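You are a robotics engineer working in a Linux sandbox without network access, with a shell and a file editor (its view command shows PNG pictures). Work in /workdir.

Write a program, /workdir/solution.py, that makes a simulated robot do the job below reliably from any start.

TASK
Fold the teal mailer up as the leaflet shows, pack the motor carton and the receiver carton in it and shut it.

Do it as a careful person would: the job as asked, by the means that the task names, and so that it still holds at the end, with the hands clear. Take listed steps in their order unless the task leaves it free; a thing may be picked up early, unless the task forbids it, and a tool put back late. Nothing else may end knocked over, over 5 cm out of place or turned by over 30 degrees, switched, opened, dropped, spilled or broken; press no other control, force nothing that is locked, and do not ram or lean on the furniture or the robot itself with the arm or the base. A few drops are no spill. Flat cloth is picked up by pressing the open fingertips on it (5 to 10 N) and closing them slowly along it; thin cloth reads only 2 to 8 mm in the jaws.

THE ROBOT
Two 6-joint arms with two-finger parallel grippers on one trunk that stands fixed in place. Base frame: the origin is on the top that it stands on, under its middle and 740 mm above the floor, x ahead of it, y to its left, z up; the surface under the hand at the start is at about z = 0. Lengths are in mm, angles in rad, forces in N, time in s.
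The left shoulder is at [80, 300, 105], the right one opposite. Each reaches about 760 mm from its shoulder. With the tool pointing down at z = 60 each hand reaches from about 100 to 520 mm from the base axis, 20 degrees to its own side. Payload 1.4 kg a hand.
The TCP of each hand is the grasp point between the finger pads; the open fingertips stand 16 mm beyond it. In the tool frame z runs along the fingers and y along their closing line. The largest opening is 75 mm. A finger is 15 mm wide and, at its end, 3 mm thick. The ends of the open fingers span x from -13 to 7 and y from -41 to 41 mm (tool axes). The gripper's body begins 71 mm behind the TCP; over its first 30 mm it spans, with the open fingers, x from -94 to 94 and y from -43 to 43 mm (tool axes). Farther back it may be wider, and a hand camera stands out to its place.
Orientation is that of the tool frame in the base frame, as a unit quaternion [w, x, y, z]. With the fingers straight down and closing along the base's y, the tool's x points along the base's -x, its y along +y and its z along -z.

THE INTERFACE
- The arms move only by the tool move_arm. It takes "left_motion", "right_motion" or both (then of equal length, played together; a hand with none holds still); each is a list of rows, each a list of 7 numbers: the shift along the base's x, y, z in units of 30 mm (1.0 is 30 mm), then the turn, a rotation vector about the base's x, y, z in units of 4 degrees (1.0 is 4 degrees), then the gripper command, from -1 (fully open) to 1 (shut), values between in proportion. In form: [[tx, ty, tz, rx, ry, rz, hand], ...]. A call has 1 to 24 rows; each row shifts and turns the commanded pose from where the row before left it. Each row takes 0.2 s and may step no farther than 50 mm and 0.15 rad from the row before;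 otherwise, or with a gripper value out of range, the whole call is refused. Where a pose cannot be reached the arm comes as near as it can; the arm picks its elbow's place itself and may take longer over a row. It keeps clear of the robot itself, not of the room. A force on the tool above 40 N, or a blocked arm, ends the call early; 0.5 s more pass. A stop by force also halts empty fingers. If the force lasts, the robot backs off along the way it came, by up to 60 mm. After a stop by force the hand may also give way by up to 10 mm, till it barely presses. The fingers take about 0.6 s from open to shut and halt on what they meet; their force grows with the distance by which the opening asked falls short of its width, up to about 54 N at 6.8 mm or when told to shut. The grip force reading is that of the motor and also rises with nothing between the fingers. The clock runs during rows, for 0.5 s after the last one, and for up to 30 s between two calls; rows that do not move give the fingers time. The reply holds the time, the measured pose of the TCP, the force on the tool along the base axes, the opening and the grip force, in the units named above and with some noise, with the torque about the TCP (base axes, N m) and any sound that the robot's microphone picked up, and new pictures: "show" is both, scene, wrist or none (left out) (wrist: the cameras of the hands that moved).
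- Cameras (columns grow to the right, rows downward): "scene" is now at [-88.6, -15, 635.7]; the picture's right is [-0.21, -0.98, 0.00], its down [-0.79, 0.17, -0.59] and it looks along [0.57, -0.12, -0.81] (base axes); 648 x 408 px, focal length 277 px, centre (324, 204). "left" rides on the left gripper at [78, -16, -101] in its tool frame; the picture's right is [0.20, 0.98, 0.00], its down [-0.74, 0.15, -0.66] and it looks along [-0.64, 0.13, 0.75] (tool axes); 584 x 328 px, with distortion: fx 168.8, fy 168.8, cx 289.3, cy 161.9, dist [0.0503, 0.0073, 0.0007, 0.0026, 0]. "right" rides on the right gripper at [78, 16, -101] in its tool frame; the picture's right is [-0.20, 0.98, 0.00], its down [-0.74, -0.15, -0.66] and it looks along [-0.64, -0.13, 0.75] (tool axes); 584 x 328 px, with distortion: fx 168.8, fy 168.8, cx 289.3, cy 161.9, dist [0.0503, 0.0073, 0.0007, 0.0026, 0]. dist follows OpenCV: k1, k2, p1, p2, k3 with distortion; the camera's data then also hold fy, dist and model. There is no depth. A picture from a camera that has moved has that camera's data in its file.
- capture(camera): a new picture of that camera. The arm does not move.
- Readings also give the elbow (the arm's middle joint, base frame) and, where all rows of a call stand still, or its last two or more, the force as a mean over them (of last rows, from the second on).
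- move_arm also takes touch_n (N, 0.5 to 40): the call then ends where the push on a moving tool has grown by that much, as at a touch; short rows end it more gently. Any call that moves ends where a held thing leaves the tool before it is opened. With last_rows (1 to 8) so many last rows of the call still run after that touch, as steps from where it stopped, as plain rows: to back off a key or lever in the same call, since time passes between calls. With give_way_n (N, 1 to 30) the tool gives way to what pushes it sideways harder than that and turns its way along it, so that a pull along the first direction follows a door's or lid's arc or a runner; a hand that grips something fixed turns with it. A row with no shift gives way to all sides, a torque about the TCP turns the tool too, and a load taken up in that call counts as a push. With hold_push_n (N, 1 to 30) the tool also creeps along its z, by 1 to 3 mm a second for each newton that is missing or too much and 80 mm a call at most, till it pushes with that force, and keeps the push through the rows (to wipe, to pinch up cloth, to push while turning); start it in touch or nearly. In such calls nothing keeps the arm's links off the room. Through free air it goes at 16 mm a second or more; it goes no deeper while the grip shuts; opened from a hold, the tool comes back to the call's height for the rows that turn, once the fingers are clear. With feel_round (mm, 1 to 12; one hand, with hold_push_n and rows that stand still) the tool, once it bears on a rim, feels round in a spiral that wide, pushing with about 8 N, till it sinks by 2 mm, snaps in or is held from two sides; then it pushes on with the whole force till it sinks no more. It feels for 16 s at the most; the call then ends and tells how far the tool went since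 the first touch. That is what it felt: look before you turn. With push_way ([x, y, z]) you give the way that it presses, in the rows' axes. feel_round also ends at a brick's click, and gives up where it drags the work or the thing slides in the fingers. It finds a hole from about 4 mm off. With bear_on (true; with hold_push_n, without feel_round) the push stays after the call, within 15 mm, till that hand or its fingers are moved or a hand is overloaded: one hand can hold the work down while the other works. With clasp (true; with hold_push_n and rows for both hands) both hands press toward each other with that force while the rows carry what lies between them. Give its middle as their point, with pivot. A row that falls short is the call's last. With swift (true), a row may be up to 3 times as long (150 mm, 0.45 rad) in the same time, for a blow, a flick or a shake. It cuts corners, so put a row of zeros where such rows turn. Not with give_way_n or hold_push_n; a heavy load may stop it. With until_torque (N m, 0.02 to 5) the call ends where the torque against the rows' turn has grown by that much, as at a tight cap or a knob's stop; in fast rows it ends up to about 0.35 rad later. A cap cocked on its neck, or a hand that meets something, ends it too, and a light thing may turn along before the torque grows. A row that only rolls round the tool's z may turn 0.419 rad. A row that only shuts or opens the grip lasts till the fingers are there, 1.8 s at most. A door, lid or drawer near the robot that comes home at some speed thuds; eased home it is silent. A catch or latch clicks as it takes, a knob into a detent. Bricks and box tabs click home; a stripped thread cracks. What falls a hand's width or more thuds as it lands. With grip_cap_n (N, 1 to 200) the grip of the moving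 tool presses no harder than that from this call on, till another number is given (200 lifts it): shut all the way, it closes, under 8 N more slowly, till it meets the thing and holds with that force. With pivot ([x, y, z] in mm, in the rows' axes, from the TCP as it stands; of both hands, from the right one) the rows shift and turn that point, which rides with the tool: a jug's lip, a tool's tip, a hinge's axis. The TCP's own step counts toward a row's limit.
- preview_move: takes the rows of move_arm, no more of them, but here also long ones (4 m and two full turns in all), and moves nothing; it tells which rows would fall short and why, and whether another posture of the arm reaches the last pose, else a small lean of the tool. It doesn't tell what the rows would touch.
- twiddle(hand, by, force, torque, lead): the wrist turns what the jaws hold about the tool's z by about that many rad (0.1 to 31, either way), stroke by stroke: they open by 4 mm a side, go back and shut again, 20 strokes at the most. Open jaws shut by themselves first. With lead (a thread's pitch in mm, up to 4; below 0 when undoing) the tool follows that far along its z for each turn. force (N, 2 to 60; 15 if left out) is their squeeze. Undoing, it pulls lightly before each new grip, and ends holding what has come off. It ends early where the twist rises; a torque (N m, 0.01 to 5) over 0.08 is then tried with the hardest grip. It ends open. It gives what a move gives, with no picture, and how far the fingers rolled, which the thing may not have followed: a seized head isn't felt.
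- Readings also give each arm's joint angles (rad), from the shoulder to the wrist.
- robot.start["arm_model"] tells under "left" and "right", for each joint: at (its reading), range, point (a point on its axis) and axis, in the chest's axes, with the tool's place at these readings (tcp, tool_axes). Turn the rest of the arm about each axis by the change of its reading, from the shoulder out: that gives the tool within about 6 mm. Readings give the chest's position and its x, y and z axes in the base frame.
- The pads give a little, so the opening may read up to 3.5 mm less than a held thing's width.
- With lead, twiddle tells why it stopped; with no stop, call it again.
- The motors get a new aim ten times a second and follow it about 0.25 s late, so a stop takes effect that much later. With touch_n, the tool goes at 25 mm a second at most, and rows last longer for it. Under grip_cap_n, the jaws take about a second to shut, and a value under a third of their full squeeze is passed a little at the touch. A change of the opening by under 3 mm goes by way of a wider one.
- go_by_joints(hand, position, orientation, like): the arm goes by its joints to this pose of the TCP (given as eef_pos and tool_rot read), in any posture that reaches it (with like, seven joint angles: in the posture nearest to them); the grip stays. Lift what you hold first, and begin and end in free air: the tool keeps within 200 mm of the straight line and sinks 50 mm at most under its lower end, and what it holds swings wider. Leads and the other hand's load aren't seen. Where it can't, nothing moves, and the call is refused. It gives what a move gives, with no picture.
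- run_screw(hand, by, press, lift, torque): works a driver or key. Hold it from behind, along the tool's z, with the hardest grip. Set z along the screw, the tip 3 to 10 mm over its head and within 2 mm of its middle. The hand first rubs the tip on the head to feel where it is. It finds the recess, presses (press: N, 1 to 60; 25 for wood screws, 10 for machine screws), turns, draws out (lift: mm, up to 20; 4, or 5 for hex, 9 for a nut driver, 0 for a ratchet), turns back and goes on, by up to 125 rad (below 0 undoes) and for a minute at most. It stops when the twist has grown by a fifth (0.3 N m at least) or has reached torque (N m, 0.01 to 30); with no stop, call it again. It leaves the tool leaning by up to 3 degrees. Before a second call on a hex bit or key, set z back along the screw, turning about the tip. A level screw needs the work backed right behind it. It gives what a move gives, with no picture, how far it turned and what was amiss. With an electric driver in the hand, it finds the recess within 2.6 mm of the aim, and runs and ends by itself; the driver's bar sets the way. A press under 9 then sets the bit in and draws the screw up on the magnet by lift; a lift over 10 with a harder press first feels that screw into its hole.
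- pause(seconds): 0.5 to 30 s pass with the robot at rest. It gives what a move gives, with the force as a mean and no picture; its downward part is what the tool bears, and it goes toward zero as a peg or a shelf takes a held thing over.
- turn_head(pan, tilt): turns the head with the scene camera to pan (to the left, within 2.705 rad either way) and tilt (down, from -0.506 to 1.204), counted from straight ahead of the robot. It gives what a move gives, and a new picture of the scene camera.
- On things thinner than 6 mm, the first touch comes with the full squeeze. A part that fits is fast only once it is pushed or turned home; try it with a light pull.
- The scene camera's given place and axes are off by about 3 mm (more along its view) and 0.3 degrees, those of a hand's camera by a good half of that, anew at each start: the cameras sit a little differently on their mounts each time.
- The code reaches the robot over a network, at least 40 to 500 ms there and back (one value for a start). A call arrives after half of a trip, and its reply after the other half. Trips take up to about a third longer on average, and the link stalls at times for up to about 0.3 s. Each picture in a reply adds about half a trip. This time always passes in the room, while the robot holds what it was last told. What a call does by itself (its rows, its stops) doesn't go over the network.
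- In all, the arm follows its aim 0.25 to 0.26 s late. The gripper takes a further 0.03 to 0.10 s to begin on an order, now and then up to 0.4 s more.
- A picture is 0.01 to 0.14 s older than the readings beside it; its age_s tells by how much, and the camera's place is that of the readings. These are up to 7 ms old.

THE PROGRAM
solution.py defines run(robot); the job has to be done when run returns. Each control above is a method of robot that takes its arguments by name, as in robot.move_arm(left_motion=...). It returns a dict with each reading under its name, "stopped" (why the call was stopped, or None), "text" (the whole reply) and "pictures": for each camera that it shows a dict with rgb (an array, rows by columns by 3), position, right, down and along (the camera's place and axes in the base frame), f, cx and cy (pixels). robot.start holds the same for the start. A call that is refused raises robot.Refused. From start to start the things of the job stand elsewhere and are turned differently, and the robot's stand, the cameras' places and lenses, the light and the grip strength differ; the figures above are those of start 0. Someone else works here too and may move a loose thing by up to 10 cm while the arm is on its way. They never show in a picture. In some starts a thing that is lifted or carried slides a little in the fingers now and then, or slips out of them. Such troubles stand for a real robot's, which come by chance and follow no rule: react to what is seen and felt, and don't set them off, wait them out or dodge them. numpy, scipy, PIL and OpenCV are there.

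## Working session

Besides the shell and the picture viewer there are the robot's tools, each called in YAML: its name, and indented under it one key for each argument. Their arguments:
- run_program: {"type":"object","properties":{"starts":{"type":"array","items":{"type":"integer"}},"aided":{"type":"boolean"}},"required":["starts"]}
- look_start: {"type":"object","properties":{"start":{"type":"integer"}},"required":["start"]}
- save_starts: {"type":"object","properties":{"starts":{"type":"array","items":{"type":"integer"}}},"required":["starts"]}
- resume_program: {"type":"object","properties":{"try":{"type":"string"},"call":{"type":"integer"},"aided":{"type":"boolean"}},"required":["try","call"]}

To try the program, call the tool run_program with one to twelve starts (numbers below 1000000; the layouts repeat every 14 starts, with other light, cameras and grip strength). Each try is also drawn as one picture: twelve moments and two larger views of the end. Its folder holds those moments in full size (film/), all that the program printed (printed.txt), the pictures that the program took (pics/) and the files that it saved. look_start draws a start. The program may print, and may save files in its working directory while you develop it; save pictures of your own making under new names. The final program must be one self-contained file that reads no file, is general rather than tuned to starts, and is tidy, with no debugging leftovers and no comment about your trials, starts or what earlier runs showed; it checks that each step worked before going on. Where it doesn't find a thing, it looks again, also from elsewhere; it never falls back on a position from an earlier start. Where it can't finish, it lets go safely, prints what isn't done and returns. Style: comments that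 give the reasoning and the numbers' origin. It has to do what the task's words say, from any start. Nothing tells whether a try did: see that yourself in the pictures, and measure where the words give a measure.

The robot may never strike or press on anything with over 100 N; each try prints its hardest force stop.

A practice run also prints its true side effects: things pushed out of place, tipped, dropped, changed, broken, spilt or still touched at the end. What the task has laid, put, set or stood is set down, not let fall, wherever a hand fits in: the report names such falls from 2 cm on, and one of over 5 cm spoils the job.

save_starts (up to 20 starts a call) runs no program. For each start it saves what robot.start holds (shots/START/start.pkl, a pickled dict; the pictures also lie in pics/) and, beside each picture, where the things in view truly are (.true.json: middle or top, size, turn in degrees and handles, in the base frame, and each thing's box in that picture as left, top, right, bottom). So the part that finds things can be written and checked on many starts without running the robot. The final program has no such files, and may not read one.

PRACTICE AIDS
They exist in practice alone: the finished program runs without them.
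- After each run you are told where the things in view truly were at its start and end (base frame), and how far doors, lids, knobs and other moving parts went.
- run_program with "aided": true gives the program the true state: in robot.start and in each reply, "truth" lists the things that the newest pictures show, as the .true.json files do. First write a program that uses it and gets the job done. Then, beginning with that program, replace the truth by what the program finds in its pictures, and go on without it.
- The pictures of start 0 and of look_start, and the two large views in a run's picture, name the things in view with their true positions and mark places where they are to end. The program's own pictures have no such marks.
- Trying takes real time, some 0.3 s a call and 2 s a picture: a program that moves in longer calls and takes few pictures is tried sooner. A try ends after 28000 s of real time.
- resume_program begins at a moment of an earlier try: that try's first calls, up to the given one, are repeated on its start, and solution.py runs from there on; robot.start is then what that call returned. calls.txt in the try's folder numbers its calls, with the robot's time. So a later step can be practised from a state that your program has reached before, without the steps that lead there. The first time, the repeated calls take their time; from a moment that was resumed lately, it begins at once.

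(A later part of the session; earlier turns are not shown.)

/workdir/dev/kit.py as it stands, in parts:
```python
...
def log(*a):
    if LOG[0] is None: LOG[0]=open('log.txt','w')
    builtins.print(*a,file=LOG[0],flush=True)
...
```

run_program:
  starts: [1,6,8,2]
  aided: true

```text
start 1: the program ran to its end; ended at 292 s after 128 calls; force stops 0; side effects: spares box front is still touched; picture: runs/067_start1/film.png
truly, at the start (base frame, mm): teal mailer middle [231.0, -61.0, 2.0], turned 87.0 degrees; motor carton middle [257.0, -393.0, 10.0], turned 126.0 degrees; teal mailer inside top [227.0, -60.0, 3.0], turned 87.0 degrees; receiver carton middle [197.0, 214.0, 9.0], turned -83.0 degrees; new propeller middle [242.0, -585.0, 17.0], turned 90.0 degrees; propeller block middle [242.0, -585.0, 9.0], turned 90.0 degrees; scrap tray middle [102.0, -570.0, 11.0], turned 90.0 degrees; teal mailer right inner wall middle [239.0, 120.0, 2.0], turned to -0.0 degrees (shut 90.0, open 0.0); teal mailer right wall top middle [238.0, 87.0, 2.0], turned to -0.0 degrees (shut 90.0, open 0.0); teal mailer right front ear middle [313.0, 37.0, 2.0], turned to -0.0 degrees (shut 90.0, open 0.0); teal mailer left inner wall middle [223.0, -241.0, 2.0], turned to -0.0 degrees (shut 90.0, open 0.0); wire guard middle [137.0, -800.0, 93.0], turned 90.0 degrees; cracked propeller middle [137.0, -800.0, 67.0], turned 90.0 degrees; teal mailer right outer wall middle [236.0, 53.0, 2.0], turned to -0.0 degrees (shut 90.0, open 0.0); teal mailer left wall top middle [224.0, -208.0, 2.0], turned to -0.0 degrees (shut 90.0, open 0.0); teal mailer left outer wall middle [226.0, -175.0, 2.0], turned to -0.0 degrees (shut 90.0, open 0.0)
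truly, at the end (base frame, mm): teal mailer middle [253.0, -20.0, 2.0], turned -78.0 degrees; motor carton middle [257.0, -393.0, 10.0], turned 126.0 degrees; teal mailer inside top [257.0, -20.0, 3.0], turned -78.0 degrees; receiver carton middle [250.0, 290.0, 9.0], turned 50.0 degrees; teal mailer left front ear middle [181.0, 68.0, 31.0], turned to -8.6 degrees (shut 90.0, open 0.0); teal mailer right wall top middle [283.0, -165.0, 2.0], turned to 0.1 degrees (shut 90.0, open 0.0); teal mailer right outer wall middle [277.0, -132.0, 2.0], turned to 0.0 degrees (shut 90.0, open 0.0); teal mailer front wall middle [205.0, -30.0, 32.0], turned to 90.6 degrees (shut 90.0, open 0.0); teal mailer right inner wall middle [290.0, -197.0, 2.0], turned to 0.1 degrees (shut 90.0, open 0.0); teal mailer right back ear middle [329.0, -108.0, 30.0], turned to 4.4 degrees (shut 90.0, open 0.0); teal mailer right front ear middle [223.0, -130.0, 31.0], turned to -8.6 degrees (shut 90.0, open 0.0); teal mailer left outer wall middle [230.0, 91.0, 2.0], turned to 0.9 degrees (shut 90.0, open 0.0); teal mailer right lid wing middle [353.0, -96.0, 105.0], turned to -0.1 degrees (shut 90.0, open 0.0); teal mailer left wall top middle [223.0, 124.0, 3.0], turned to 1.1 degrees (shut 90.0, open 0.0); teal mailer left back ear middle [296.0, 91.0, 27.0], turned to -20.4 degrees (shut 90.0, open 0.0); teal mailer back wall middle [310.0, -8.0, 31.0], turned to 71.8 degrees (shut 90.0, open 0.0)
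truly, parts that move: teal mailer right inner wall turns from 90 (shut) to 0 (open) degrees: -0 at the start, -0 to 0.1 on the way, 0.1 at the end; teal mailer right wall top turns from 90 (shut) to 0 (open) degrees: -0 at the start, -0 to 0.2 on the way, 0.1 at the end; teal mailer right front ear turns from 90 (shut) to 0 (open) degrees: -0 at the start, -22.5 to 0.5 on the way, -8.6 at the end; teal mailer left inner wall turns from 90 (shut) to 0 (open) degrees: -0 at the start, -0 to -0 on the way, -0 at the end; teal mailer right outer wall turns from 90 (shut) to 0 (open) degrees: -0 at the start, -0 to 1.1 on the way, 0 at the end; teal mailer left wall top turns from 90 (shut) to 0 (open) degrees: -0 at the start, -0 to 1.4 on the way, 1.1 at the end; teal mailer left outer wall turns from 90 (shut) to 0 (open) degrees: -0 at the start, -0.1 to 0.9 on the way, 0.9 at the end; teal mailer left back ear turns from 90 (shut) to 0 (open) degrees: 0 at the start, -42.1 to 0.3 on the way, -20.4 at the end
^^^^^^^^^^^^^^^^^^^^^^^^^^^^^^^^^^^^^^^^^^^^^^^^^^^^^^^^^^^^^^^^^^^^^^^
  File "solution.py", line 1599, in new
    fn(s,*a,**k); return old(s,*a,**k)
                         ~~~^^^^^^^^^^
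  File "solution.py", line 867, in until
    raise GiveUp(what)
<run_path>.GiveUp: folding the right back ear

start 6: the program ran to its end; ended at 632 s after 296 calls; force stops 0; side effects: spares box front is still touched; picture: runs/067_start6/film.png
truly, at the start (base frame, mm): teal mailer middle [261.0, -83.0, 2.0], turned 99.0 degrees; motor carton middle [277.0, -357.0, 10.0], turned -53.0 degrees; teal mailer inside top [257.0, -84.0, 3.0], turned 99.0 degrees; receiver carton middle [250.0, 218.0, 9.0], turned -4.0 degrees; teal mailer left inner wall middle [288.0, -262.0, 2.0], turned to -0.0 degrees (shut 90.0, open 0.0); teal mailer left front ear middle [353.0, -171.0, 2.0], turned to -0.0 degrees (shut 90.0, open 0.0); teal mailer left wall top middle [283.0, -229.0, 2.0], turned to -0.0 degrees (shut 90.0, open 0.0); teal mailer left outer wall middle [278.0, -196.0, 2.0], turned to -0.0 degrees (shut 90.0, open 0.0); teal mailer left back ear middle [199.0, -195.0, 2.0], turned to 0.0 degrees (shut 90.0, open 0.0); teal mailer front wall middle [339.0, -71.0, 2.0], turned to 0.0 degrees (shut 90.0, open 0.0); teal mailer right inner wall middle [233.0, 96.0, 2.0], turned to -0.0 degrees (shut 90.0, open 0.0); teal mailer right front ear middle [322.0, 29.0, 2.0], turned to -0.0 degrees (shut 90.0, open 0.0); teal mailer right wall top middle [238.0, 63.0, 2.0], turned to -0.0 degrees (shut 90.0, open 0.0); teal mailer left lid wing middle [120.0, -200.0, 2.0], turned to 0.0 degrees (shut 90.0, open 0.0); teal mailer back wall middle [182.0, -95.0, 2.0], turned to -0.0 degrees (shut 90.0, open 0.0); teal mailer right outer wall middle [243.0, 30.0, 2.0], turned to -0.0 degrees (shut 90.0, open 0.0)
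truly, at the end (base frame, mm): teal mailer middle [255.0, -45.0, 2.0], turned -106.0 degrees; motor carton middle [277.0, -357.0, 10.0], turned -53.0 degrees; receiver carton middle [248.0, 290.0, 9.0], turned 50.0 degrees; teal mailer right front ear middle [206.0, -116.0, 31.0], turned to 86.6 degrees (shut 90.0, open 0.0); teal mailer front wall middle [207.0, -32.0, 32.0], turned to 89.8 degrees (shut 90.0, open 0.0); teal mailer right back ear middle [259.0, -130.0, 30.0], turned to 89.5 degrees (shut 90.0, open 0.0); teal mailer right outer wall middle [224.0, -155.0, 2.0], turned to 0.6 degrees (shut 90.0, open 0.0); teal mailer right wall top middle [214.0, -188.0, 2.0], turned to 1.1 degrees (shut 90.0, open 0.0); teal mailer right lid wing middle [275.0, -149.0, 110.0], turned to 0.2 degrees (shut 90.0, open 0.0); teal mailer back wall middle [301.0, -59.0, 32.0], turned to 90.8 degrees (shut 90.0, open 0.0); teal mailer lid middle [301.0, -58.0, 110.0], turned to -0.5 degrees (shut 90.0, open 0.0); teal mailer right inner wall middle [205.0, -219.0, 4.0], turned to 0.7 degrees (shut 90.0, open 0.0); teal mailer left inner wall middle [275.0, 28.0, 34.0], turned to 102.0 degrees (shut 90.0, open 0.0); teal mailer left wall top middle [276.0, 32.0, 63.0], turned to 77.1 degrees (shut 90.0, open 0.0); teal mailer left outer wall middle [277.0, 35.0, 32.0], turned to 89.7 degrees (shut 90.0, open 0.0); teal mailer left back ear middle [303.0, 24.0, 30.0], turned to 89.4 degrees (shut 90.0, open 0.0)
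truly, parts that move: teal mailer left inner wall turns from 90 (shut) to 0 (open) degrees: -0 at the start, -0 to 110 on the way, 102 at the end; teal mailer left front ear turns from 90 (shut) to 0 (open) degrees: -0 at the start, -23.4 to 165.3 on the way, 89.4 at the end; teal mailer left wall top turns from 90 (shut) to 0 (open) degrees: -0 at the start, -0 to 82.1 on the way, 77.1 at the end; teal mailer left outer wall turns from 90 (shut) to 0 (open) degrees: -0 at the start, -0.1 to 90.5 on the way, 89.7 at the end; teal mailer left back ear turns from 90 (shut) to 0 (open) degrees: 0 at the start, -50.9 to 171.9 on the way, 89.4 at the end; teal mailer front wall turns from 90 (shut) to 0 (open) degrees: 0 at the start, 0 to 145.5 on the way, 89.8 at the end; teal mailer right inner wall turns from 90 (shut) to 0 (open) degrees: -0 at the start, -0 to 0.7 on the way, 0.7 at the end; teal mailer right front ear turns from 90 (shut) to 0 (open) degrees: -0 at the start, -23.4 to 165.8 on the way, 86.6 at the end
moving the receiver carton aside: the receiver carton has moved
^^^^^^^^^^^^^^^^^^^^^^^^^^^^^^^^^^^^^^^^^^^^^^^^^^^^^^^^^^^^^^^^^^^^^^^^^^^^
  File "solution.py", line 1599, in new
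    fn(s,*a,**k); return old(s,*a,**k)
                         ~~~^^^^^^^^^^
  File "solution.py", line 867, in until
    raise GiveUp(what)
<run_path>.GiveUp: folding the left side

start 8: the program ran to its end; ended at 645 s after 373 calls; force stops 0; side effects: spares box on the floor; sp motor on the floor; picture: runs/067_start8/film.png
truly, at the start (base frame, mm): teal mailer middle [206.0, -107.0, 2.0], turned 95.0 degrees; motor carton middle [228.0, -418.0, 10.0], turned 145.0 degrees; teal mailer inside top [202.0, -108.0, 3.0], turned 95.0 degrees; receiver carton middle [1.0, 131.0, 9.0], turned 98.0 degrees; new propeller middle [192.0, -635.0, 17.0], turned 90.0 degrees; propeller block middle [192.0, -635.0, 9.0], turned 90.0 degrees; scrap tray middle [52.0, -620.0, 11.0], turned 90.0 degrees; wire guard middle [87.0, -850.0, 93.0], turned 90.0 degrees; cracked propeller middle [87.0, -850.0, 67.0], turned 90.0 degrees; teal mailer right inner wall middle [190.0, 73.0, 2.0], turned to -0.0 degrees (shut 90.0, open 0.0); teal mailer right front ear middle [275.0, 0.0, 2.0], turned to -0.0 degrees (shut 90.0, open 0.0); teal mailer right wall top middle [193.0, 40.0, 2.0], turned to -0.0 degrees (shut 90.0, open 0.0); teal mailer left inner wall middle [222.0, -287.0, 2.0], turned to -0.0 degrees (shut 90.0, open 0.0); teal mailer right outer wall middle [196.0, 6.0, 2.0], turned to -0.0 degrees (shut 90.0, open 0.0); teal mailer left wall top middle [219.0, -255.0, 2.0], turned to -0.0 degrees (shut 90.0, open 0.0); teal mailer left outer wall middle [216.0, -221.0, 2.0], turned to -0.0 degrees (shut 90.0, open 0.0)
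truly, at the end (base frame, mm): motor carton middle [446.0, -210.0, -730.0], turned -84.0 degrees; receiver carton middle [177.0, -116.0, 9.0], turned 45.0 degrees
truly, parts that move: teal mailer right inner wall turns from 90 (shut) to 0 (open) degrees: -0 at the start, -0 to 108.6 on the way, 97.2 at the end; teal mailer right front ear turns from 90 (shut) to 0 (open) degrees: -0 at the start, -21.6 to 163.1 on the way, 89.4 at the end; teal mailer right wall top turns from 90 (shut) to 0 (open) degrees: -0 at the start, -0 to 99.3 on the way, 82.1 at the end; teal mailer left inner wall turns from 90 (shut) to 0 (open) degrees: -0 at the start, -0 to 109.6 on the way, 98.5 at the end; teal mailer right outer wall turns from 90 (shut) to 0 (open) degrees: -0 at the start, -0.2 to 90.4 on the way, 89.6 at the end; teal mailer left wall top turns from 90 (shut) to 0 (open) degrees: -0 at the start, -0 to 99.1 on the way, 80.8 at the end; teal mailer left outer wall turns from 90 (shut) to 0 (open) degrees: -0 at the start, -0.1 to 90.4 on the way, 89.6 at the end; teal mailer left back ear turns from 90 (shut) to 0 (open) degrees: 0 at the start, -40.5 to 171.8 on the way, 89.4 at the end
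packing the receiver carton: the receiver carton is not in the grip
packing the receiver carton: the receiver carton has come down on something
packing the receiver carton: the mailer is not in sight
 1599, in new
    fn(s,*a,**k); return old(s,*a,**k)
                         ~~~^^^^^^^^^^
  File "solution.py", line 866, in until
    self.look_round()
    ~~~~~~~~~~~~~~~^^
  File "solution.py", line 909, in look_round
    raise GiveUp("finding the mailer")
<run_path>.GiveUp: finding the mailer

start 2: the program ran to its end; ended at 530 s after 291 calls; force stops 0; side effects: spares box front is still touched; picture: runs/067_start2/film.png
truly, at the start (base frame, mm): teal mailer middle [168.0, -101.0, 2.0], turned 112.0 degrees; motor carton middle [224.0, -439.0, 10.0], turned -119.0 degrees; teal mailer inside top [164.0, -103.0, 3.0], turned 112.0 degrees; receiver carton middle [6.0, 126.0, 9.0], turned -68.0 degrees; new propeller middle [192.0, -635.0, 17.0], turned 90.0 degrees; propeller block middle [192.0, -635.0, 9.0], turned 90.0 degrees; scrap tray middle [52.0, -620.0, 11.0], turned 90.0 degrees; wire guard middle [87.0, -850.0, 93.0], turned 90.0 degrees; cracked propeller middle [87.0, -850.0, 67.0], turned 90.0 degrees; teal mailer right front ear middle [201.0, 22.0, 2.0], turned to -0.0 degrees (shut 90.0, open 0.0); teal mailer left inner wall middle [237.0, -268.0, 2.0], turned to -0.0 degrees (shut 90.0, open 0.0); teal mailer right inner wall middle [99.0, 66.0, 2.0], turned to -0.0 degrees (shut 90.0, open 0.0); teal mailer right wall top middle [112.0, 36.0, 2.0], turned to -0.0 degrees (shut 90.0, open 0.0); teal mailer front wall middle [241.0, -71.0, 2.0], turned to 0.0 degrees (shut 90.0, open 0.0); teal mailer right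 outer wall middle [124.0, 4.0, 2.0], turned to -0.0 degrees (shut 90.0, open 0.0); teal mailer left wall top middle [224.0, -238.0, 2.0], turned to -0.0 degrees (shut 90.0, open 0.0)
truly, at the end (base frame, mm): teal mailer middle [256.0, -46.0, 2.0], turned -106.0 degrees; motor carton middle [224.0, -439.0, 10.0], turned -119.0 degrees; receiver carton middle [249.0, 289.0, 9.0], turned 50.0 degrees; teal mailer right front ear middle [207.0, -117.0, 31.0], turned to 85.3 degrees (shut 90.0, open 0.0); teal mailer front wall middle [209.0, -33.0, 32.0], turned to 89.6 degrees (shut 90.0, open 0.0); teal mailer right back ear middle [261.0, -132.0, 31.0], turned to 86.8 degrees (shut 90.0, open 0.0); teal mailer right outer wall middle [225.0, -156.0, 2.0], turned to 0.8 degrees (shut 90.0, open 0.0); teal mailer right wall top middle [216.0, -188.0, 2.0], turned to 1.1 degrees (shut 90.0, open 0.0); teal mailer right lid wing middle [280.0, -151.0, 110.0], turned to 0.3 degrees (shut 90.0, open 0.0); teal mailer back wall middle [304.0, -60.0, 32.0], turned to 88.0 degrees (shut 90.0, open 0.0); teal mailer lid middle [306.0, -60.0, 110.0], turned to 0.9 degrees (shut 90.0, open 0.0); teal mailer right inner wall middle [207.0, -220.0, 4.0], turned to 1.0 degrees (shut 90.0, open 0.0); teal mailer left inner wall middle [277.0, 28.0, 34.0], turned to 94.5 degrees (shut 90.0, open 0.0); teal mailer left wall top middle [278.0, 31.0, 63.0], turned to 84.8 degrees (shut 90.0, open 0.0); teal mailer left outer wall middle [279.0, 34.0, 32.0], turned to 89.5 degrees (shut 90.0, open 0.0); teal mailer left back ear middle [305.0, 23.0, 31.0], turned to 89.4 degrees (shut 90.0, open 0.0)
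truly, parts that move: teal mailer right front ear turns from 90 (shut) to 0 (open) degrees: -0 at the start, -21.6 to 166 on the way, 85.3 at the end; teal mailer left inner wall turns from 90 (shut) to 0 (open) degrees: -0 at the start, -0 to 108.5 on the way, 94.5 at the end; teal mailer right inner wall turns from 90 (shut) to 0 (open) degrees: -0 at the start, -0 to 1.2 on the way, 1 at the end; teal mailer right wall top turns from 90 (shut) to 0 (open) degrees: -0 at the start, -0 to 1.5 on the way, 1.1 at the end; teal mailer front wall turns from 90 (shut) to 0 (open) degrees: 0 at the start, 0 to 144.8 on the way, 89.6 at the end; teal mailer right outer wall turns from 90 (shut) to 0 (open) degrees: -0 at the start, -0.2 to 6.3 on the way, 0.8 at the end; teal mailer left wall top turns from 90 (shut) to 0 (open) degrees: -0 at the start, -0 to 99.4 on the way, 84.8 at the end; teal mailer left outer wall turns from 90 (shut) to 0 (open) degrees: -0 at the start, -0.1 to 90.4 on the way, 89.5 at the end
^^^^^^^^^^^^^^^^^^^^^^^^^^^^^^^^^^^^^^^^^^^^^^^^^^^^^^^^^^^^^^^^^^^^^^^^^^^^
  File "solution.py", line 1599, in new
    fn(s,*a,**k); return old(s,*a,**k)
                         ~~~^^^^^^^^^^
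  File "solution.py", line 867, in until
    raise GiveUp(what)
<run_path>.GiveUp: folding the left side
```

```bash
cd /workdir; cat > dev/lg.sh <<'EOF'
#!/bin/bash
# lg.sh run start from-pattern [max]
sed -n "/$3/,\$p" /workdir/runs/$1_start$2/log.txt | grep -v '^  File\|^    [a-z~^]\|Traceback\|^ *[~^]\+$' | cut -c1-${W:-190} | head -${4:-60}
EOF
chmod +x dev/lg.sh; dev/lg.sh 067 8 'right back ear' 110
```

```text
== #117 t255 real 493 folding the right back ear
  ELBOW 360
#122 t265 hold_front [253. -24.  12.] err [ 0.7 -1.4 -0.6] tilt 0 back=84(-1) front=90(+1)
#129 t286 back_ear [253. -24.  12.] err [ 0.7 -1.4 -0.4] tilt 0 back=72(+0) Rbe=86(+2) Rtop=0(-0)
== #129 t286 real 543 folding the right front ear
#134 t298 front_ear [254. -24.  12.] err [-0.4 -1.  -0.2] tilt 0 
== #135 t304 real 581 folding the left back ear
#140 t308 let_go [254. -24.  12.] err [-0.6 -0.4 -0.3] tilt 0 Rfe=84(+6)
#145 t318 hold_front [257. -48. -15.] err [-0.2  0.6 -0.9] tilt 0 
#152 t338 back_ear [257. -48. -15.] err [-0.3  0.1 -0.9] tilt 0 back=68(-1) Lbe=89(-0)
== #152 t338 real 698 folding the left front ear
#157 t351 front_ear [257. -49. -16.] err [ 0.2  1.2 -0.4] tilt 0 
== #158 t356 real 746 folding the left side
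   peek#161 right_back_wall:1354 [257. -49. -16.] 3 l [ 39.  85. 115.] F [-1. -0. -0.] w 0.0 back=93 front=93 Lbe=89 Lfe=86 Lwing=5 lid=6 Rbe=86 Rfe=84
#165 t369 right_back_wall [257. -49. -16.] err [-0.3  0.3 -0.1] tilt 0 back=89(-0) Lfe=86(+4)
   peek#169 side_wall:1376 [258. -49. -16.] 0 l [ -7. 195.  15.] F [ 1. -1. -0.] w 0.0 back=88 front=90 Linner=5 Louter=10 Ltop=6
   peek#171 side_wall:1377 [258. -49. -16.] 0 l [ -7.  79. 113.] F [-0.  1.  0.] w 0.0 Lwing=1 Louter=87 lid=1
#172 t381 side_wall [258. -49. -16.] err [-0.6 -0.8 -0.4] tilt 0 Linner=7(-4) Louter=87(+4) Ltop=8(-6)
   peek#175 side_wall:1396 [258. -50. -16.] 0 l [-8. 80. 60.] F [ 1. -4. -2.] w 74.9 Lfe=90 Linner=12 Louter=90 Ltop=34
   peek#177 side_wall:1396 [258. -50. -16.] 0 l [-7. 65. 61.] F [ 1. -3. -4.] w 50.9 Ltop=64
   peek#179 side_wall:1396 [258. -50. -16.] 0 l [-9. 61. 47.] F [ 1. -1. -4.] w 52.8 Ltop=89
   peek#181 side_wall:1396 [258. -50. -16.] 0 l [-8. 61. 36.] F [ 2. -0. -5.] w 48.7 Linner=21 Ltop=99
   peek#183 side_wall:1396 [258. -50. -16.] 0 l [-7. 64. 26.] F [ 1.  0. -3.] w 39.8 Linner=41
   peek#185 side_wall:1396 [258. -50. -16.] 0 l [-6. 67. 18.] F [ 1.  0. -3.] w 31.0 Linner=56
   peek#187 seat:1405 [258. -50. -16.] 0 l [-5. 78. 19.] F [0. 1. 1.] w 9.8 Linner=110 Ltop=70
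  #188 TEXT ['heard: click']
   peek#189 seat:1407 [258. -50. -16.] 0 l [-6. 78. 15.] F [  3.  -1. -14.] w 9.8 Linner=100 Ltop=81
   peek#191 seat:1409 [258. -50. -16.] 0 l [-4. 78. 15.] F [ 3. -1. -6.] w 9.6 
   peek#193 seat:1414 [258. -50. -16.] 0 l [-20.  81.  82.] F [ 1. -0. -2.] w 29.8 
#196 t406 seat [258. -50. -16.] err [-0.2  0.7 -0.4] tilt 0 Lfe=89(+1) Linner=99(-9) Louter=90(+0) Ltop=81(+9)
== #196 t406 real 940 folding the right side
#201 t412 let_go [258. -50. -16.] err [ 0.   0.2 -0.5] tilt 0 
#206 t421 hold_front [254. -20.  12.] err [ 0.2 -1.2 -0.3] tilt 0 
   peek#210 side_wall:1376 [254. -18.  13.] 0 r [-10. 198.  13.] F [ 0. -0.  1.] w 0.0 Rinner=5 Router=8 Rtop=5
   peek#212 side_wall:1377 [254. -18.  13.] 0 r [ -7.  85. 113.] F [ 2. -4. -1.] w 0.0 Rfe=89 Router=85
#213 t432 side_wall [254. -18.  13.] err [ 0.7 -0.8 -0.7] tilt 0 Rfe=89(-0) Rinner=7(-5) Router=85(+3) Rtop=7(-2)
   peek#216 side_wall:1396 [254. -18.  13.] 0 r [-7. 81. 58.] F [ 1. -4. -1.] w 74.9 Rbe=90 Rinner=11 Router=90 Rtop=35
   peek#218 side_wall:1396 [254. -18.  13.] 0 r [-6. 67. 59.] F [ 1. -3. -4.] w 50.9 Rtop=66
   peek#220 side_wall:1396 [254. -18.  13.] 0 r [-8. 62. 45.] F [ 0. -0. -2.] w 52.8 Rtop=92
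   peek#222 side_wall:1396 [254. -18.  13.] 0 r [-7. 63. 34.] F [ 1.  0. -4.] w 48.0 Rinner=25 Rtop=99
   peek#224 side_wall:1396 [254. -18.  13.] 0 r [-6. 65. 24.] F [ 0.  1. -2.] w 40.3 Rinner=43
   peek#226 side_wall:1396 [254. -18.  13.] 0 r [-6. 68. 17.] F [ 0.  1. -2.] w 31.4 Rinner=56
   peek#228 seat:1405 [254. -17.  13.] 0 r [-5. 79. 18.] F [-0.  1.  2.] w 10.3 Rinner=109 Rtop=70
  #229 TEXT ['heard: click']
   peek#230 seat:1407 [254. -17.  13.] 0 r [-5. 79.  9.] F [  1.  -0. -10.] w 10.1 Rinner=98 Rtop=82
   peek#232 seat:1409 [254. -17.  13.] 0 r [-3. 79.  9.] F [ 0. -0. -1.] w 9.8 
   peek#234 seat:1414 [254. -17.  13.] 0 r [-18.  82.  81.] F [ 0. -0. -1.] w 29.8 
#237 t457 seat [254. -17.  13.] err [ 0.6 -2.  -0.8] tilt 0 Rinner=97(-7) Router=90(+0) Rtop=82(+8)
#242 t462 let_go [248. -18.  13.] err [ 0.3 -1.  -0.5] tilt 0 
== #242 t462 real 1101 packing the motor carton
#244 t462 CARTON motor ([228.0, -418.0, 10.0], 145.0, 0) scene [-4.5  5.6 -2.3]
#246 t468 CARTON motor ([228.0, -418.0, 10.0], 145.0, 0) right [-4.   0.9 -1.1]
#257 t484 CARTON motor ([237.0, -392.0, 10.0], -145.0, 0) scene [-3.7  5.7 -0.3]
#259 t488 CARTON motor ([237.0, -392.0, 10.0], -145.0, 0) right [-2.7  1.1 -0.3]
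#264 t496 pack [244.  -7.  15.] err [ 0.1 -1.2 -0.3] tilt 0 Rwing=0(+3)
#278 t511 pack [244. -14.  16.] err [ 0.9 -1.3 -0.1] tilt 0 
== #279 t511 real 1192 packing the receiver carton
#281 t511 CARTON receiver ([247.0, 287.0, 9.0], -130.0, 0) scene [ 1.3  3.5 -1.3]
#283 t517 CARTON receiver ([247.0, 287.0, 9.0], -130.0, 0) left [ 1.7  4.  -0.7]
PRINT packing the receiver carton: the receiver carton is not in the grip
  UNREACH right [ 219.4 -269.2  144.7] 4.0 [-0.14, -0.26, 1.92, 1.52, 1.18, -0.55]
  UNREACH right [ 220.9 -273.9  156.3] 15.5 [-0.15, -0.31, 1.89, 1.52, 1.2, -0.53]
  UNREACH right [ 228.1 -270.6  150.5] 7.1 [-0.14, -0.24, 1.88, 1.52, 1.18, -0.54]
#297 t535 look_round [244. -14.  16.] err [ 0.8 -1.2 -0.1] tilt 0 
#299 t535 CARTON receiver ([227.0, 217.0, 9.0], -129.0, 0) scene [ 0.6  4.2 -0.4]
#301 t541 CARTON receiver ([227.0, 217.0, 9.0], -129.0, 0) left [-0.2  5.1 -0.2]
#312 t556 CARTON receiver ([245.0, 286.0, 9.0], -130.0, 0) scene [ 0.9  3.3 -0.4]
#314 t561 CARTON receiver ([245.0, 286.0, 9.0], -130.0, 0) left [ 1.1  3.9 -0.1]
#319 t569 pack [220. -58.  36.] err [ 0.6 -1.6 -0.2] tilt 0 
PRINT packing the receiver carton: the receiver carton has come down on something
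  UNREACH left [185.9 -47.4 100. ] 3.7 [1.31, 0.45, 1.27, 1.52, 1.97, 1.9]
  UNREACH right [ 219.4 -269.2  144.7] 4.0 [-0.14, -0.26, 1.92, 1.52, 1.18, -0.55]
  UNREACH right [ 220.9 -273.9  156.3] 15.5 [-0.15, -0.31, 1.89, 1.52, 1.2, -0.53]
  UNREACH right [ 228.1 -270.6  150.5] 7.1 [-0.14, -0.24, 1.88, 1.52, 1.18, -0.54]
#336 t591 look_round [ 287. -198.   52.] err [-0.5  0.3  0.5] tilt 0 Rwing=0(+49)
   OVERRIDE Rwing
#338 t591 CARTON receiver ([203.0, -35.0, 9.0], -144.0, 0) scene [-0.8  4.2 -0.2]
#341 t599 CARTON receiver ([203.0, -35.0, 9.0], -144.0, 0) left [-3.7 -0.1 -0.3]
  #342 TEXT ['heard: thud, thud, thud']
  UNREACH left [ 178.8 -106.6   20. ] 1.1 [1.3, 0.84, 0.96, 1.52, 1.83, 1.76]
PRINT packing the receiver carton: the mailer is not in sight
  UNREACH left [ 173.4 -117.4   13. ] 30.1 [1.34, 0.85, 0.97, 1.52, 1.85, 2.04]
  UNREACH left [ 173.4 -117.4    6. ] 30.2 [1.34, 0.87, 0.96, 1.52, 1.84, 2.04]
  UNREACH left [ 173.4 -117.4    6. ] 30.2 [1.34, 0.87, 0.96, 1.52, 1.84, 2.04]
  UNREACH left [ 171.8 -121.2   17.6] 30.7 [1.34, 0.85, 0.96, 1.52, 1.84, 2.04]
  UNREACH left [ 167.8 -132.3   64.3] 37.2 [1.36, 0.74, 0.94, 1.52, 1.85, 2.04]
  UNREACH left [ 180.4 -117.3  100.4] 32.6 [1.32, 0.62, 1.01, 1.52, 1.85, 2.04]
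  UNREACH right [ 219.4 -269.2  144.7] 4.0 [-0.14, -0.26, 1.92, 1.52, 1.18, -0.55]
  UNREACH right [ 220.9 -273.9  156.3] 15.5 [-0.15, -0.31, 1.89, 1.52, 1.2, -0.53]
  UNREACH right [ 228.1 -270.6  150.5] 7.1 [-0.14, -0.24, 1.88, 1.52, 1.18, -0.54]
<run_path>.Setback: the mailer is not in sight

During handling of the above exception, another exception occurred:

<run_path>.GiveUp: finding the mailer

END real 1423
```

View /workdir/runs/067_start8/film.png

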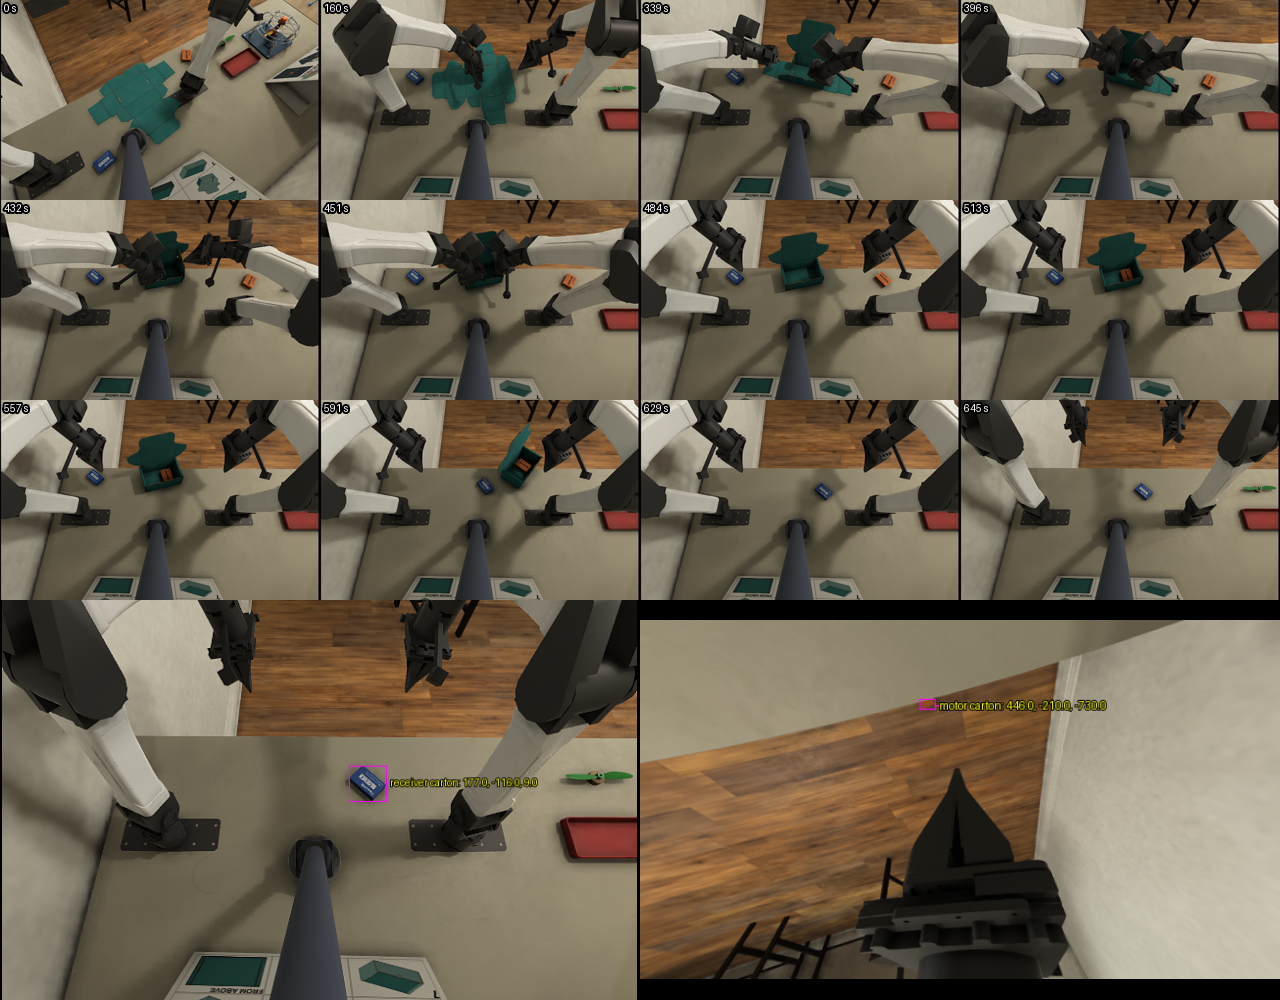

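```bash
cd /workdir; echo 1; dev/lg.sh 067 1 'right back ear' 8; echo 6; dev/lg.sh 067 6 'right back ear' 62; echo 2; dev/lg.sh 067 2 'right back ear' 50
```

```text
1
== #102 t212 real 451 folding the right back ear
  ELBOW 352
#107 t223 hold_front [254. -20.  12.] err [-0.5 -1.3 -0. ] tilt 0 back=85(-1) front=90(+2)
#114 t244 back_ear [253. -20.  12.] err [-0.2 -1.5 -0.3] tilt 0 back=72(-1) Rbe=8(+1)
#121 t268 back_ear [253. -20.  12.] err [-0.4 -1.3 -0.3] tilt 0 Rbe=5(+1)
#128 t291 back_ear [253. -20.  12.] err [-0.2 -1.2 -0.2] tilt 0 
<run_path>.GiveUp: folding the right back ear

6
== #119 t279 real 524 folding the right back ear
  ELBOW 350
#124 t293 hold_front [251. -22.  11.] err [-0.5 -0.3  0.3] tilt 0 back=88(-1) front=90(+1) Lbe=-29(-2)
#131 t317 back_ear [251. -22.  11.] err [-0.2  0.   0.4] tilt 0 back=77(-2) Rbe=90(+5)
== #131 t317 real 606 folding the right front ear
#136 t331 front_ear [251. -21.  12.] err [ 0.1 -0.9 -0.3] tilt 0 
== #137 t338 real 675 folding the left back ear
#142 t343 let_go [251. -22.  12.] err [ 0.5  0.  -0.4] tilt 0 Rfe=87(+4)
#147 t357 hold_front [255. -44. -15.] err [-0.1  0.2 -0.4] tilt 0 
#154 t381 back_ear [255. -44. -16.] err [-0.2 -0.3  0.1] tilt 0 back=71(-2) Lbe=91(-0)
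== #154 t381 real 799 folding the left front ear
#159 t396 front_ear [256. -45. -16.] err [-0.5 -0.1 -0.4] tilt 0 
== #160 t403 real 870 folding the left side
   peek#163 right_back_wall:1354 [255. -45. -16.] 3 l [ 41.  85. 112.] F [-2.  0. -1.] w 0.0 back=93 front=93 Lbe=91 Lfe=87 Lwing=4 lid=6 Rbe=90 Rfe=87
#167 t416 right_back_wall [255. -45. -16.] err [-0.2 -0.9  0. ] tilt 0 back=92(-2) Lfe=87(+4)
   peek#171 side_wall:1376 [255. -46. -16.] 0 l [ -3. 195.  12.] F [-0.  0.  1.] w 0.0 front=90 Linner=5 Louter=9 Ltop=6 lid=1
   peek#173 side_wall:1377 [257. -52. -19.] 0 l [ -9.  88. 109.] F [-2.  0.  2.] w 0.0 back=79 Louter=85
#174 t432 side_wall [257. -52. -19.] err [ 0.7  0.1 -0.6] tilt 0 back=79(-3) Lbe=91(+3) Linner=5(+0) Lwing=6(+6) Louter=85(+1) Ltop=6(-2) lid=0(+4)
   peek#177 side_wall:1396 [257. -52. -19.] 0 l [-3. 80. 58.] F [-1. -2. -1.] w 74.8 Lfe=90 Linner=12 Louter=90 Ltop=38
   peek#179 side_wall:1396 [257. -52. -19.] 0 l [-3. 65. 57.] F [-1. -1. -2.] w 51.0 Ltop=68
   peek#181 side_wall:1396 [257. -52. -19.] 0 l [-5. 61. 43.] F [-1.  1.  1.] w 52.4 Linner=38 Ltop=71
   peek#183 side_wall:1396 [257. -52. -19.] 0 l [-4. 63. 30.] F [-1.  1. -1.] w 49.0 Linner=56 Ltop=75
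   peek#185 side_wall:1396 [257. -52. -19.] 0 l [-5. 64. 20.] F [-1.  1.  1.] w 40.1 Linner=68 Ltop=78
   peek#187 side_wall:1396 [257. -51. -19.] 0 l [-4. 67. 13.] F [-1.  1.  1.] w 30.9 Linner=76 Ltop=82
   peek#189 seat:1405 [257. -51. -18.] 0 l [-3. 79. 13.] F [-1.  1.  4.] w 9.9 Linner=110 Ltop=70
   peek#191 seat:1407 [257. -51. -18.] 0 l [-3. 79.  5.] F [ 0.  0. -7.] w 9.9 Linner=104 Ltop=76
   peek#193 seat:1409 [257. -51. -18.] 0 l [-2. 79.  6.] F [0. 0. 1.] w 9.9 
   peek#196 seat:1405 [257. -50. -18.] 0 l [-1. 78. 21.] F [ 1. -0. -1.] w 9.9 
   peek#198 seat:1407 [257. -50. -18.] 0 l [-0. 79. 13.] F [  2.  -1. -12.] w 9.9 Linner=101 Ltop=80
  #199 TEXT ['heard: click']
   peek#200 seat:1409 [257. -50. -18.] 0 l [ 1. 78. 13.] F [ 2. -1. -3.] w 9.9 
   peek#203 seat:1414 [257. -50. -18.] 0 l [-14.  83.  78.] F [-1.  0.  1.] w 29.6 
#206 t481 seat [257. -50. -18.] err [ 0.2 -0.1 -0.4] tilt 0 Linner=100(-10) Louter=90(-1) Ltop=79(+11)
   peek#209 right_back_wall:1354 [256. -49. -17.] 2 l [ 46.  84. 111.] F [-1. -0. -0.] w 0.0 Lwing=12 lid=6
#213 t498 right_back_wall [256. -49. -17.] err [-0.4 -0.4 -0.3] tilt 1 back=91(-2) Rwing=0(-4)
   peek#217 side_wall:1376 [253. -45. -16.] 0 l [  4. 190.  12.] F [-0.  1.  1.] w 0.0 back=91 lid=1
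   peek#219 side_wall:1377 [253. -45. -16.] 0 l [  1.  76. 111.] F [-0.  0.  0.] w 0.0 Lwing=8
#220 t512 side_wall [253. -45. -16.] err [-0.3 -1.5 -0.3] tilt 0 Lwing=8(+1)
   peek#223 side_wall:1396 [253. -46. -16.] 0 l [-10.  77.  57.] F [ 2. -3. -2.] w 75.1 
   peek#225 side_wall:1396 [253. -46. -16.] 0 l [-11.  65.  51.] F [ 1. -2. -3.] w 51.0 
   peek#227 side_wall:1396 [253. -46. -16.] 0 l [-15.  66.  34.] F [-0.  0.  1.] w 52.7 
   peek#229 side_wall:1396 [253. -46. -16.] 0 l [-13.  71.  21.] F [-0.  0.  0.] w 49.0 
   peek#231 side_wall:1396 [253. -46. -16.] 0 l [-12.  73.  12.] F [-1.  1.  2.] w 39.8 
   peek#233 side_wall:1396 [253. -46. -16.] 0 l [-10.  76.   9.] F [-0.  0.  1.] w 30.9 
  #234 TEXT ['stopped in row 6 (left hand): the held thing left the tool; the commanded pose is now the measured one']
   peek#236 seat:1405 [253. -43. -16.] 0 l [-7. 78. 12.] F [-1.  1.  4.] w 18.4 Lwing=5
   peek#238 seat:1407 [253. -43. -16.] 0 l [-8. 78.  5.] F [ 1. -0. -8.] w 10.9 
   peek#240 seat:1409 [253. -43. -16.] 0 l [-7. 77.  6.] F [ 1.  0. -0.] w 10.9 
   peek#243 seat:1405 [253. -43. -16.] 0 l [-3. 78. 22.] F [ 1. -0. -2.] w 9.9 
   peek#245 seat:1407 [253. -43. -16.] 0 l [-2. 78. 11.] F [  1.  -1. -11.] w 9.9 
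   peek#247 seat:1409 [253. -43. -16.] 0 l [-1. 78. 11.] F [ 1. -1. -2.] w 9.9 
   peek#250 seat:1414 [253. -44. -16.] 0 l [-17.  83.  80.] F [ 0. -0. -0.] w 29.6 Ltop=76
#253 t562 seat [253. -44. -16.] err [-0.2 -0.1  0.3] tilt 0 
   peek#257 side_wall:1376 [252. -49. -16.] 0 l [ -7. 198.  13.] F [-0.  1.  0.] w 0.0 
   peek#259 side_wall:1377 [252. -49. -16.] 0 l [ -5.  84. 112.] F [-1.  1. -0.] w 0.0 
#260 t577 side_wall [252. -49. -16.] err [-0.4 -1.2 -0.3] tilt 0 Lwing=5(+1) Ltop=76(+14)
   peek#263 side_wall:1396 [252. -49. -16.] 0 l [-10.  75.  58.] F [ 1. -3. -3.] w 74.8 
   peek#265 side_wall:1396 [252. -49. -16.] 0 l [-11.  65.  51.] F [-1. -0. -0.] w 51.0 
   peek#267 side_wall:1396 [252. -49. -16.] 0 l [-13.  65.  34.] F [-0. -0. -1.] w 52.7 
   peek#269 side_wall:1396 [252. -49. -16.] 0 l [-14.  71.  20.] F [-1.  1.  1.] w 48.6 
   peek#271 side_wall:1396 [252. -49. -16.] 0 l [-12.  72.  13.] F [-1.  1.  2.] w 39.8 
   peek#273 side_wall:1396 [252. -49. -16.] 0 l [-10.  73.   9.] F [-1.  1.  1.] w 31.6 
2
== #122 t267 real 513 folding the right back ear
  ELBOW 357
#127 t278 hold_front [254. -20.  11.] err [-0.7 -0.1  0.5] tilt 0 back=86(-3) front=90(+2) lid=1(+3)
#134 t299 back_ear [254. -20.  12.] err [-0.6 -0.5 -0.3] tilt 0 back=73(-0) Rbe=87(+2)
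== #134 t299 real 566 folding the right front ear
#139 t311 front_ear [254. -19.  12.] err [-0.2 -0.9  0.1] tilt 0 
== #140 t317 real 627 folding the left back ear
#145 t322 let_go [254. -19.  12.] err [-0.2 -0.3  0. ] tilt 0 Rfe=86(+5)
#150 t332 hold_front [257. -44. -16.] err [-0.8  1.3  0.1] tilt 0 
#157 t353 back_ear [257. -44. -16.] err [-0.8  1.  -0. ] tilt 0 back=69(-1) Lbe=89(-0)
== #157 t353 real 734 folding the left front ear
#162 t365 front_ear [257. -44. -16.] err [-0.5  0.5 -0.3] tilt 0 
== #163 t371 real 796 folding the left side
   peek#166 right_back_wall:1354 [257. -44. -16.] 3 l [ 42.  85. 114.] F [-1.  0. -0.] w 0.0 back=93 front=93 Lbe=89 Lfe=84 Lwing=5 lid=5 Rbe=87 Rfe=85
#170 t383 right_back_wall [257. -44. -16.] err [-0.5  0.4 -0.3] tilt 0 back=90(-1) Lfe=84(+6)
   peek#174 side_wall:1376 [256. -47. -16.] 0 l [ -4. 200.  13.] F [-0. -2. -1.] w 0.0 back=88 Linner=4 Louter=8 Ltop=5 lid=1
   peek#176 side_wall:1377 [256. -47. -16.] 0 l [ -3.  83. 112.] F [-0. -0. -0.] w 0.0 Lfe=89 Lwing=1 Louter=85
#177 t396 side_wall [256. -47. -16.] err [-0.4  0.1 -0.6] tilt 0 Lfe=89(+1) Linner=7(-4) Louter=85(+1) Ltop=8(-0)
   peek#180 side_wall:1396 [256. -47. -16.] 0 l [-4. 84. 56.] F [ 3. -9. -5.] w 74.8 Linner=11 Louter=90 Ltop=34
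   peek#182 side_wall:1396 [256. -47. -16.] 0 l [-4. 66. 58.] F [-0. -2. -2.] w 50.8 Ltop=68
   peek#184 side_wall:1396 [256. -47. -16.] 0 l [-7. 62. 42.] F [-1.  1. -1.] w 52.8 Ltop=97
   peek#186 side_wall:1396 [256. -47. -16.] 0 l [-6. 63. 33.] F [ 1.  0. -3.] w 48.2 Linner=26
   peek#188 side_wall:1396 [256. -47. -16.] 0 l [-5. 64. 22.] F [-1.  1. -0.] w 39.8 Linner=45
   peek#190 side_wall:1396 [256. -47. -16.] 0 l [-5. 68. 15.] F [-0.  1. -0.] w 31.2 Linner=58
   peek#192 seat:1405 [256. -47. -16.] 0 l [-3. 78. 16.] F [-1.  1.  3.] w 10.6 Linner=108 Ltop=70
   peek#194 seat:1407 [256. -47. -16.] 0 l [-5. 77. 13.] F [  2.  -0. -12.] w 10.6 
   peek#196 seat:1409 [256. -47. -16.] 0 l [-4. 77. 15.] F [ 2. -0. -5.] w 10.6 
   peek#199 seat:1405 [256. -47. -16.] 0 l [-3. 78. 21.] F [ 0.  0. -0.] w 10.0 
   peek#201 seat:1407 [256. -47. -16.] 0 l [-4. 78. 19.] F [  4.  -2. -17.] w 9.6 
   peek#203 seat:1409 [256. -47. -16.] 0 l [-2. 78. 20.] F [ 4. -2. -9.] w 9.6 
   peek#206 seat:1414 [256. -47. -16.] 0 l [-16.  85.  80.] F [-0. -0.  0.] w 29.6 Linner=101 Ltop=78
#209 t431 seat [256. -47. -16.] err [ 0.7  0.8 -0.6] tilt 0 Linner=101(-11) Louter=90(-0) Ltop=78(+12)
   peek#213 side_wall:1376 [256. -46. -16.] 0 l [ -1. 195.  12.] F [ 0. -1. -0.] w 0.0 front=90
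   peek#215 side_wall:1377 [256. -47. -16.] 0 l [ -3.  80. 110.] F [-0.  0.  1.] w 0.0 
#216 t443 side_wall [256. -47. -16.] err [-0.9  0.5 -0.3] tilt 0 
   peek#219 side_wall:1396 [256. -47. -16.] 0 l [-12.  77.  56.] F [ 0. -1. -0.] w 74.8 
   peek#221 side_wall:1396 [256. -47. -16.] 0 l [-14.  66.  52.] F [ 1. -1. -2.] w 50.8 
   peek#223 side_wall:1396 [256. -47. -16.] 0 l [-15.  67.  34.] F [-0.  0. -1.] w 52.8 
   peek#225 side_wall:1396 [256. -47. -16.] 0 l [-14.  72.  22.] F [-0.  0.  0.] w 48.8 
   peek#227 side_wall:1396 [255. -47. -16.] 0 l [-13.  75.  14.] F [-0.  0.  1.] w 39.6 
   peek#229 side_wall:1396 [255. -47. -16.] 0 l [-10.  76.  11.] F [ 0. -0. -0.] w 30.8 
  #230 TEXT ['heard: click', 'stopped in row 6 (left hand): the held thing left the tool; the commanded pose is now the measured one']
  #231 TEXT ['stopped in row 2 (left hand): the held thing left the tool; the commanded pose is now the measured one']
   peek#233 seat:1405 [258. -40. -16.] 1 l [-7. 78. 11.] F [-1. -0.  4.] w 9.6 Linner=98 Ltop=83
   peek#235 seat:1407 [258. -40. -16.] 0 l [-10.  77.   5.] F [ 1. -0. -9.] w 9.6 
   peek#237 seat:1409 [258. -40. -16.] 0 l [-8. 78.  6.] F [ 1. -1. -1.] w 9.6 
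  #239 TEXT ['stopped in row 4 (left hand): the held thing left the tool; the commanded pose is now the measured one']
  #240 TEXT ['stopped in row 2 (left hand): the held thing left the tool; the commanded pose is now the measured one']
   peek#242 seat:1405 [259. -40. -16.] 0 l [-2. 76. 19.] F [-1. -1.  0.] w 9.6 
   peek#244 seat:1407 [259. -40. -16.] 0 l [-3. 76. 11.] F [  1.  -1. -11.] w 9.6 
```

```bash
cd /workdir; ls runs/067_start1/ runs/067_start1/film runs/067_start1/pics | tr '\n' ' '; sed -n '105,130p' runs/067_start1/calls.txt | cut -c1-200
```

```text
runs/067_start1/: calls.txt ck.pkl film film.png log.txt look002.pkl look003.pkl look004.pkl look005.pkl look006.pkl look007.pkl look008.pkl look009.pkl look010.pkl look011.pkl look012.pkl look013.pkl look015.pkl look016.pkl look017.pkl look019.pkl look029.pkl look036.pkl look041.pkl look043.pkl look044.pkl look045.pkl look053.pkl look054.pkl look062.pkl look063.pkl look064.pkl look071.pkl look072.pkl look073.pkl look078.pkl look086.pkl look088.pkl look090.pkl look092.pkl look094.pkl look096.pkl look100.pkl look101.pkl look102.pkl look106.pkl look107.pkl look113.pkl look114.pkl look120.pkl look121.pkl look127.pkl look128.pkl pics printed.txt solution.py states.pkl  runs/067_start1/film: 00_0s.png 01_19s.png 02_38s.png 03_66s.png 04_90s.png 05_109s.png 06_135s.png 07_158s.png 08_194s.png 09_212s.png 10_261s.png 11_292s.png  runs/067_start1/pics: 000_left.json 000_left.png 000_right.json 000_right.png 000_scene.json 000_scene.png 002_scene.json 002_scene.png 003_scene.json 003_scene.png 004_left.json 004_left.png 004_right.json 004_right.png 005_left.json 005_left.png 005_right.json 005_right.png 006_left.json 006_left.png 006_right.json 006_right.png 008_left.json 008_left.png 008_right.json 008_right.png 009_left.json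 009_left.png 009_right.json 009_right.png 011_left.json 011_left.png 011_right.json 011_right.png 012_left.json 012_left.png 012_right.json 012_right.png 014_left.json 014_left.png 014_right.json 014_right.png 015_left.json 015_left.png 015_right.json 015_right.png 017_left.json 017_left.png 017_right.json 017_right.png 020_scene.json 020_scene.png 021_scene.json 021_scene.png 022_scene.json 022_scene.png 024_left.json 024_left.png 037_scene.json 037_scene.png 046_scene.json 046_scene.png 052_scene.json 052_scene.png 054_scene.json 054_scene.png 055_left.json 055_left.png 056_right.json 056_right.png 067_scene.json 067_scene.png 068_right.json 068_right.png 078_scene.json 078_scene.png 079_left.json 079_left.png 080_right.json 080_right.png 089_scene.json 089_scene.png 090_left.json 090_left.png 091_right.json 091_right.png 097_scene.json 097_scene.png 106_scene.json 106_scene.png 108_scene.json 108_scene.png 110_scene.json 110_scene.png 112_scene.json 112_scene.png 114_scene.json 114_scene.png 116_scene.json 116_scene.png 120_scene.json 120_scene.png 121_left.json 121_left.png 122_right.json 122_right.png 126_scene.json 126_scene.png 127_right.json 127_right.png 134_scene.json 134_scene.png 135_right.json 135_right.png 142_scene.json 142_scene.png 143_right.json 143_right.png 150_scene.json 150_scene.png 151_right.json 151_right.png 105 222.8 s move_arm
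106 222.9 s capture
107 223.1 s capture
108 228.3 s move_arm
109 232.8 s move_arm
110 237.9 s move_arm
111 241.8 s move_arm
112 244.2 s move_arm
113 244.3 s capture
114 244.6 s capture
115 252.1 s move_arm
116 256.3 s move_arm
117 261.4 s move_arm
118 265.3 s move_arm
119 267.7 s move_arm
120 267.9 s capture
121 268.1 s capture
122 275.2 s move_arm
123 279.6 s move_arm
124 284.7 s move_arm
125 288.6 s move_arm
126 291.0 s move_arm
127 291.2 s capture
128 291.4 s capture
```

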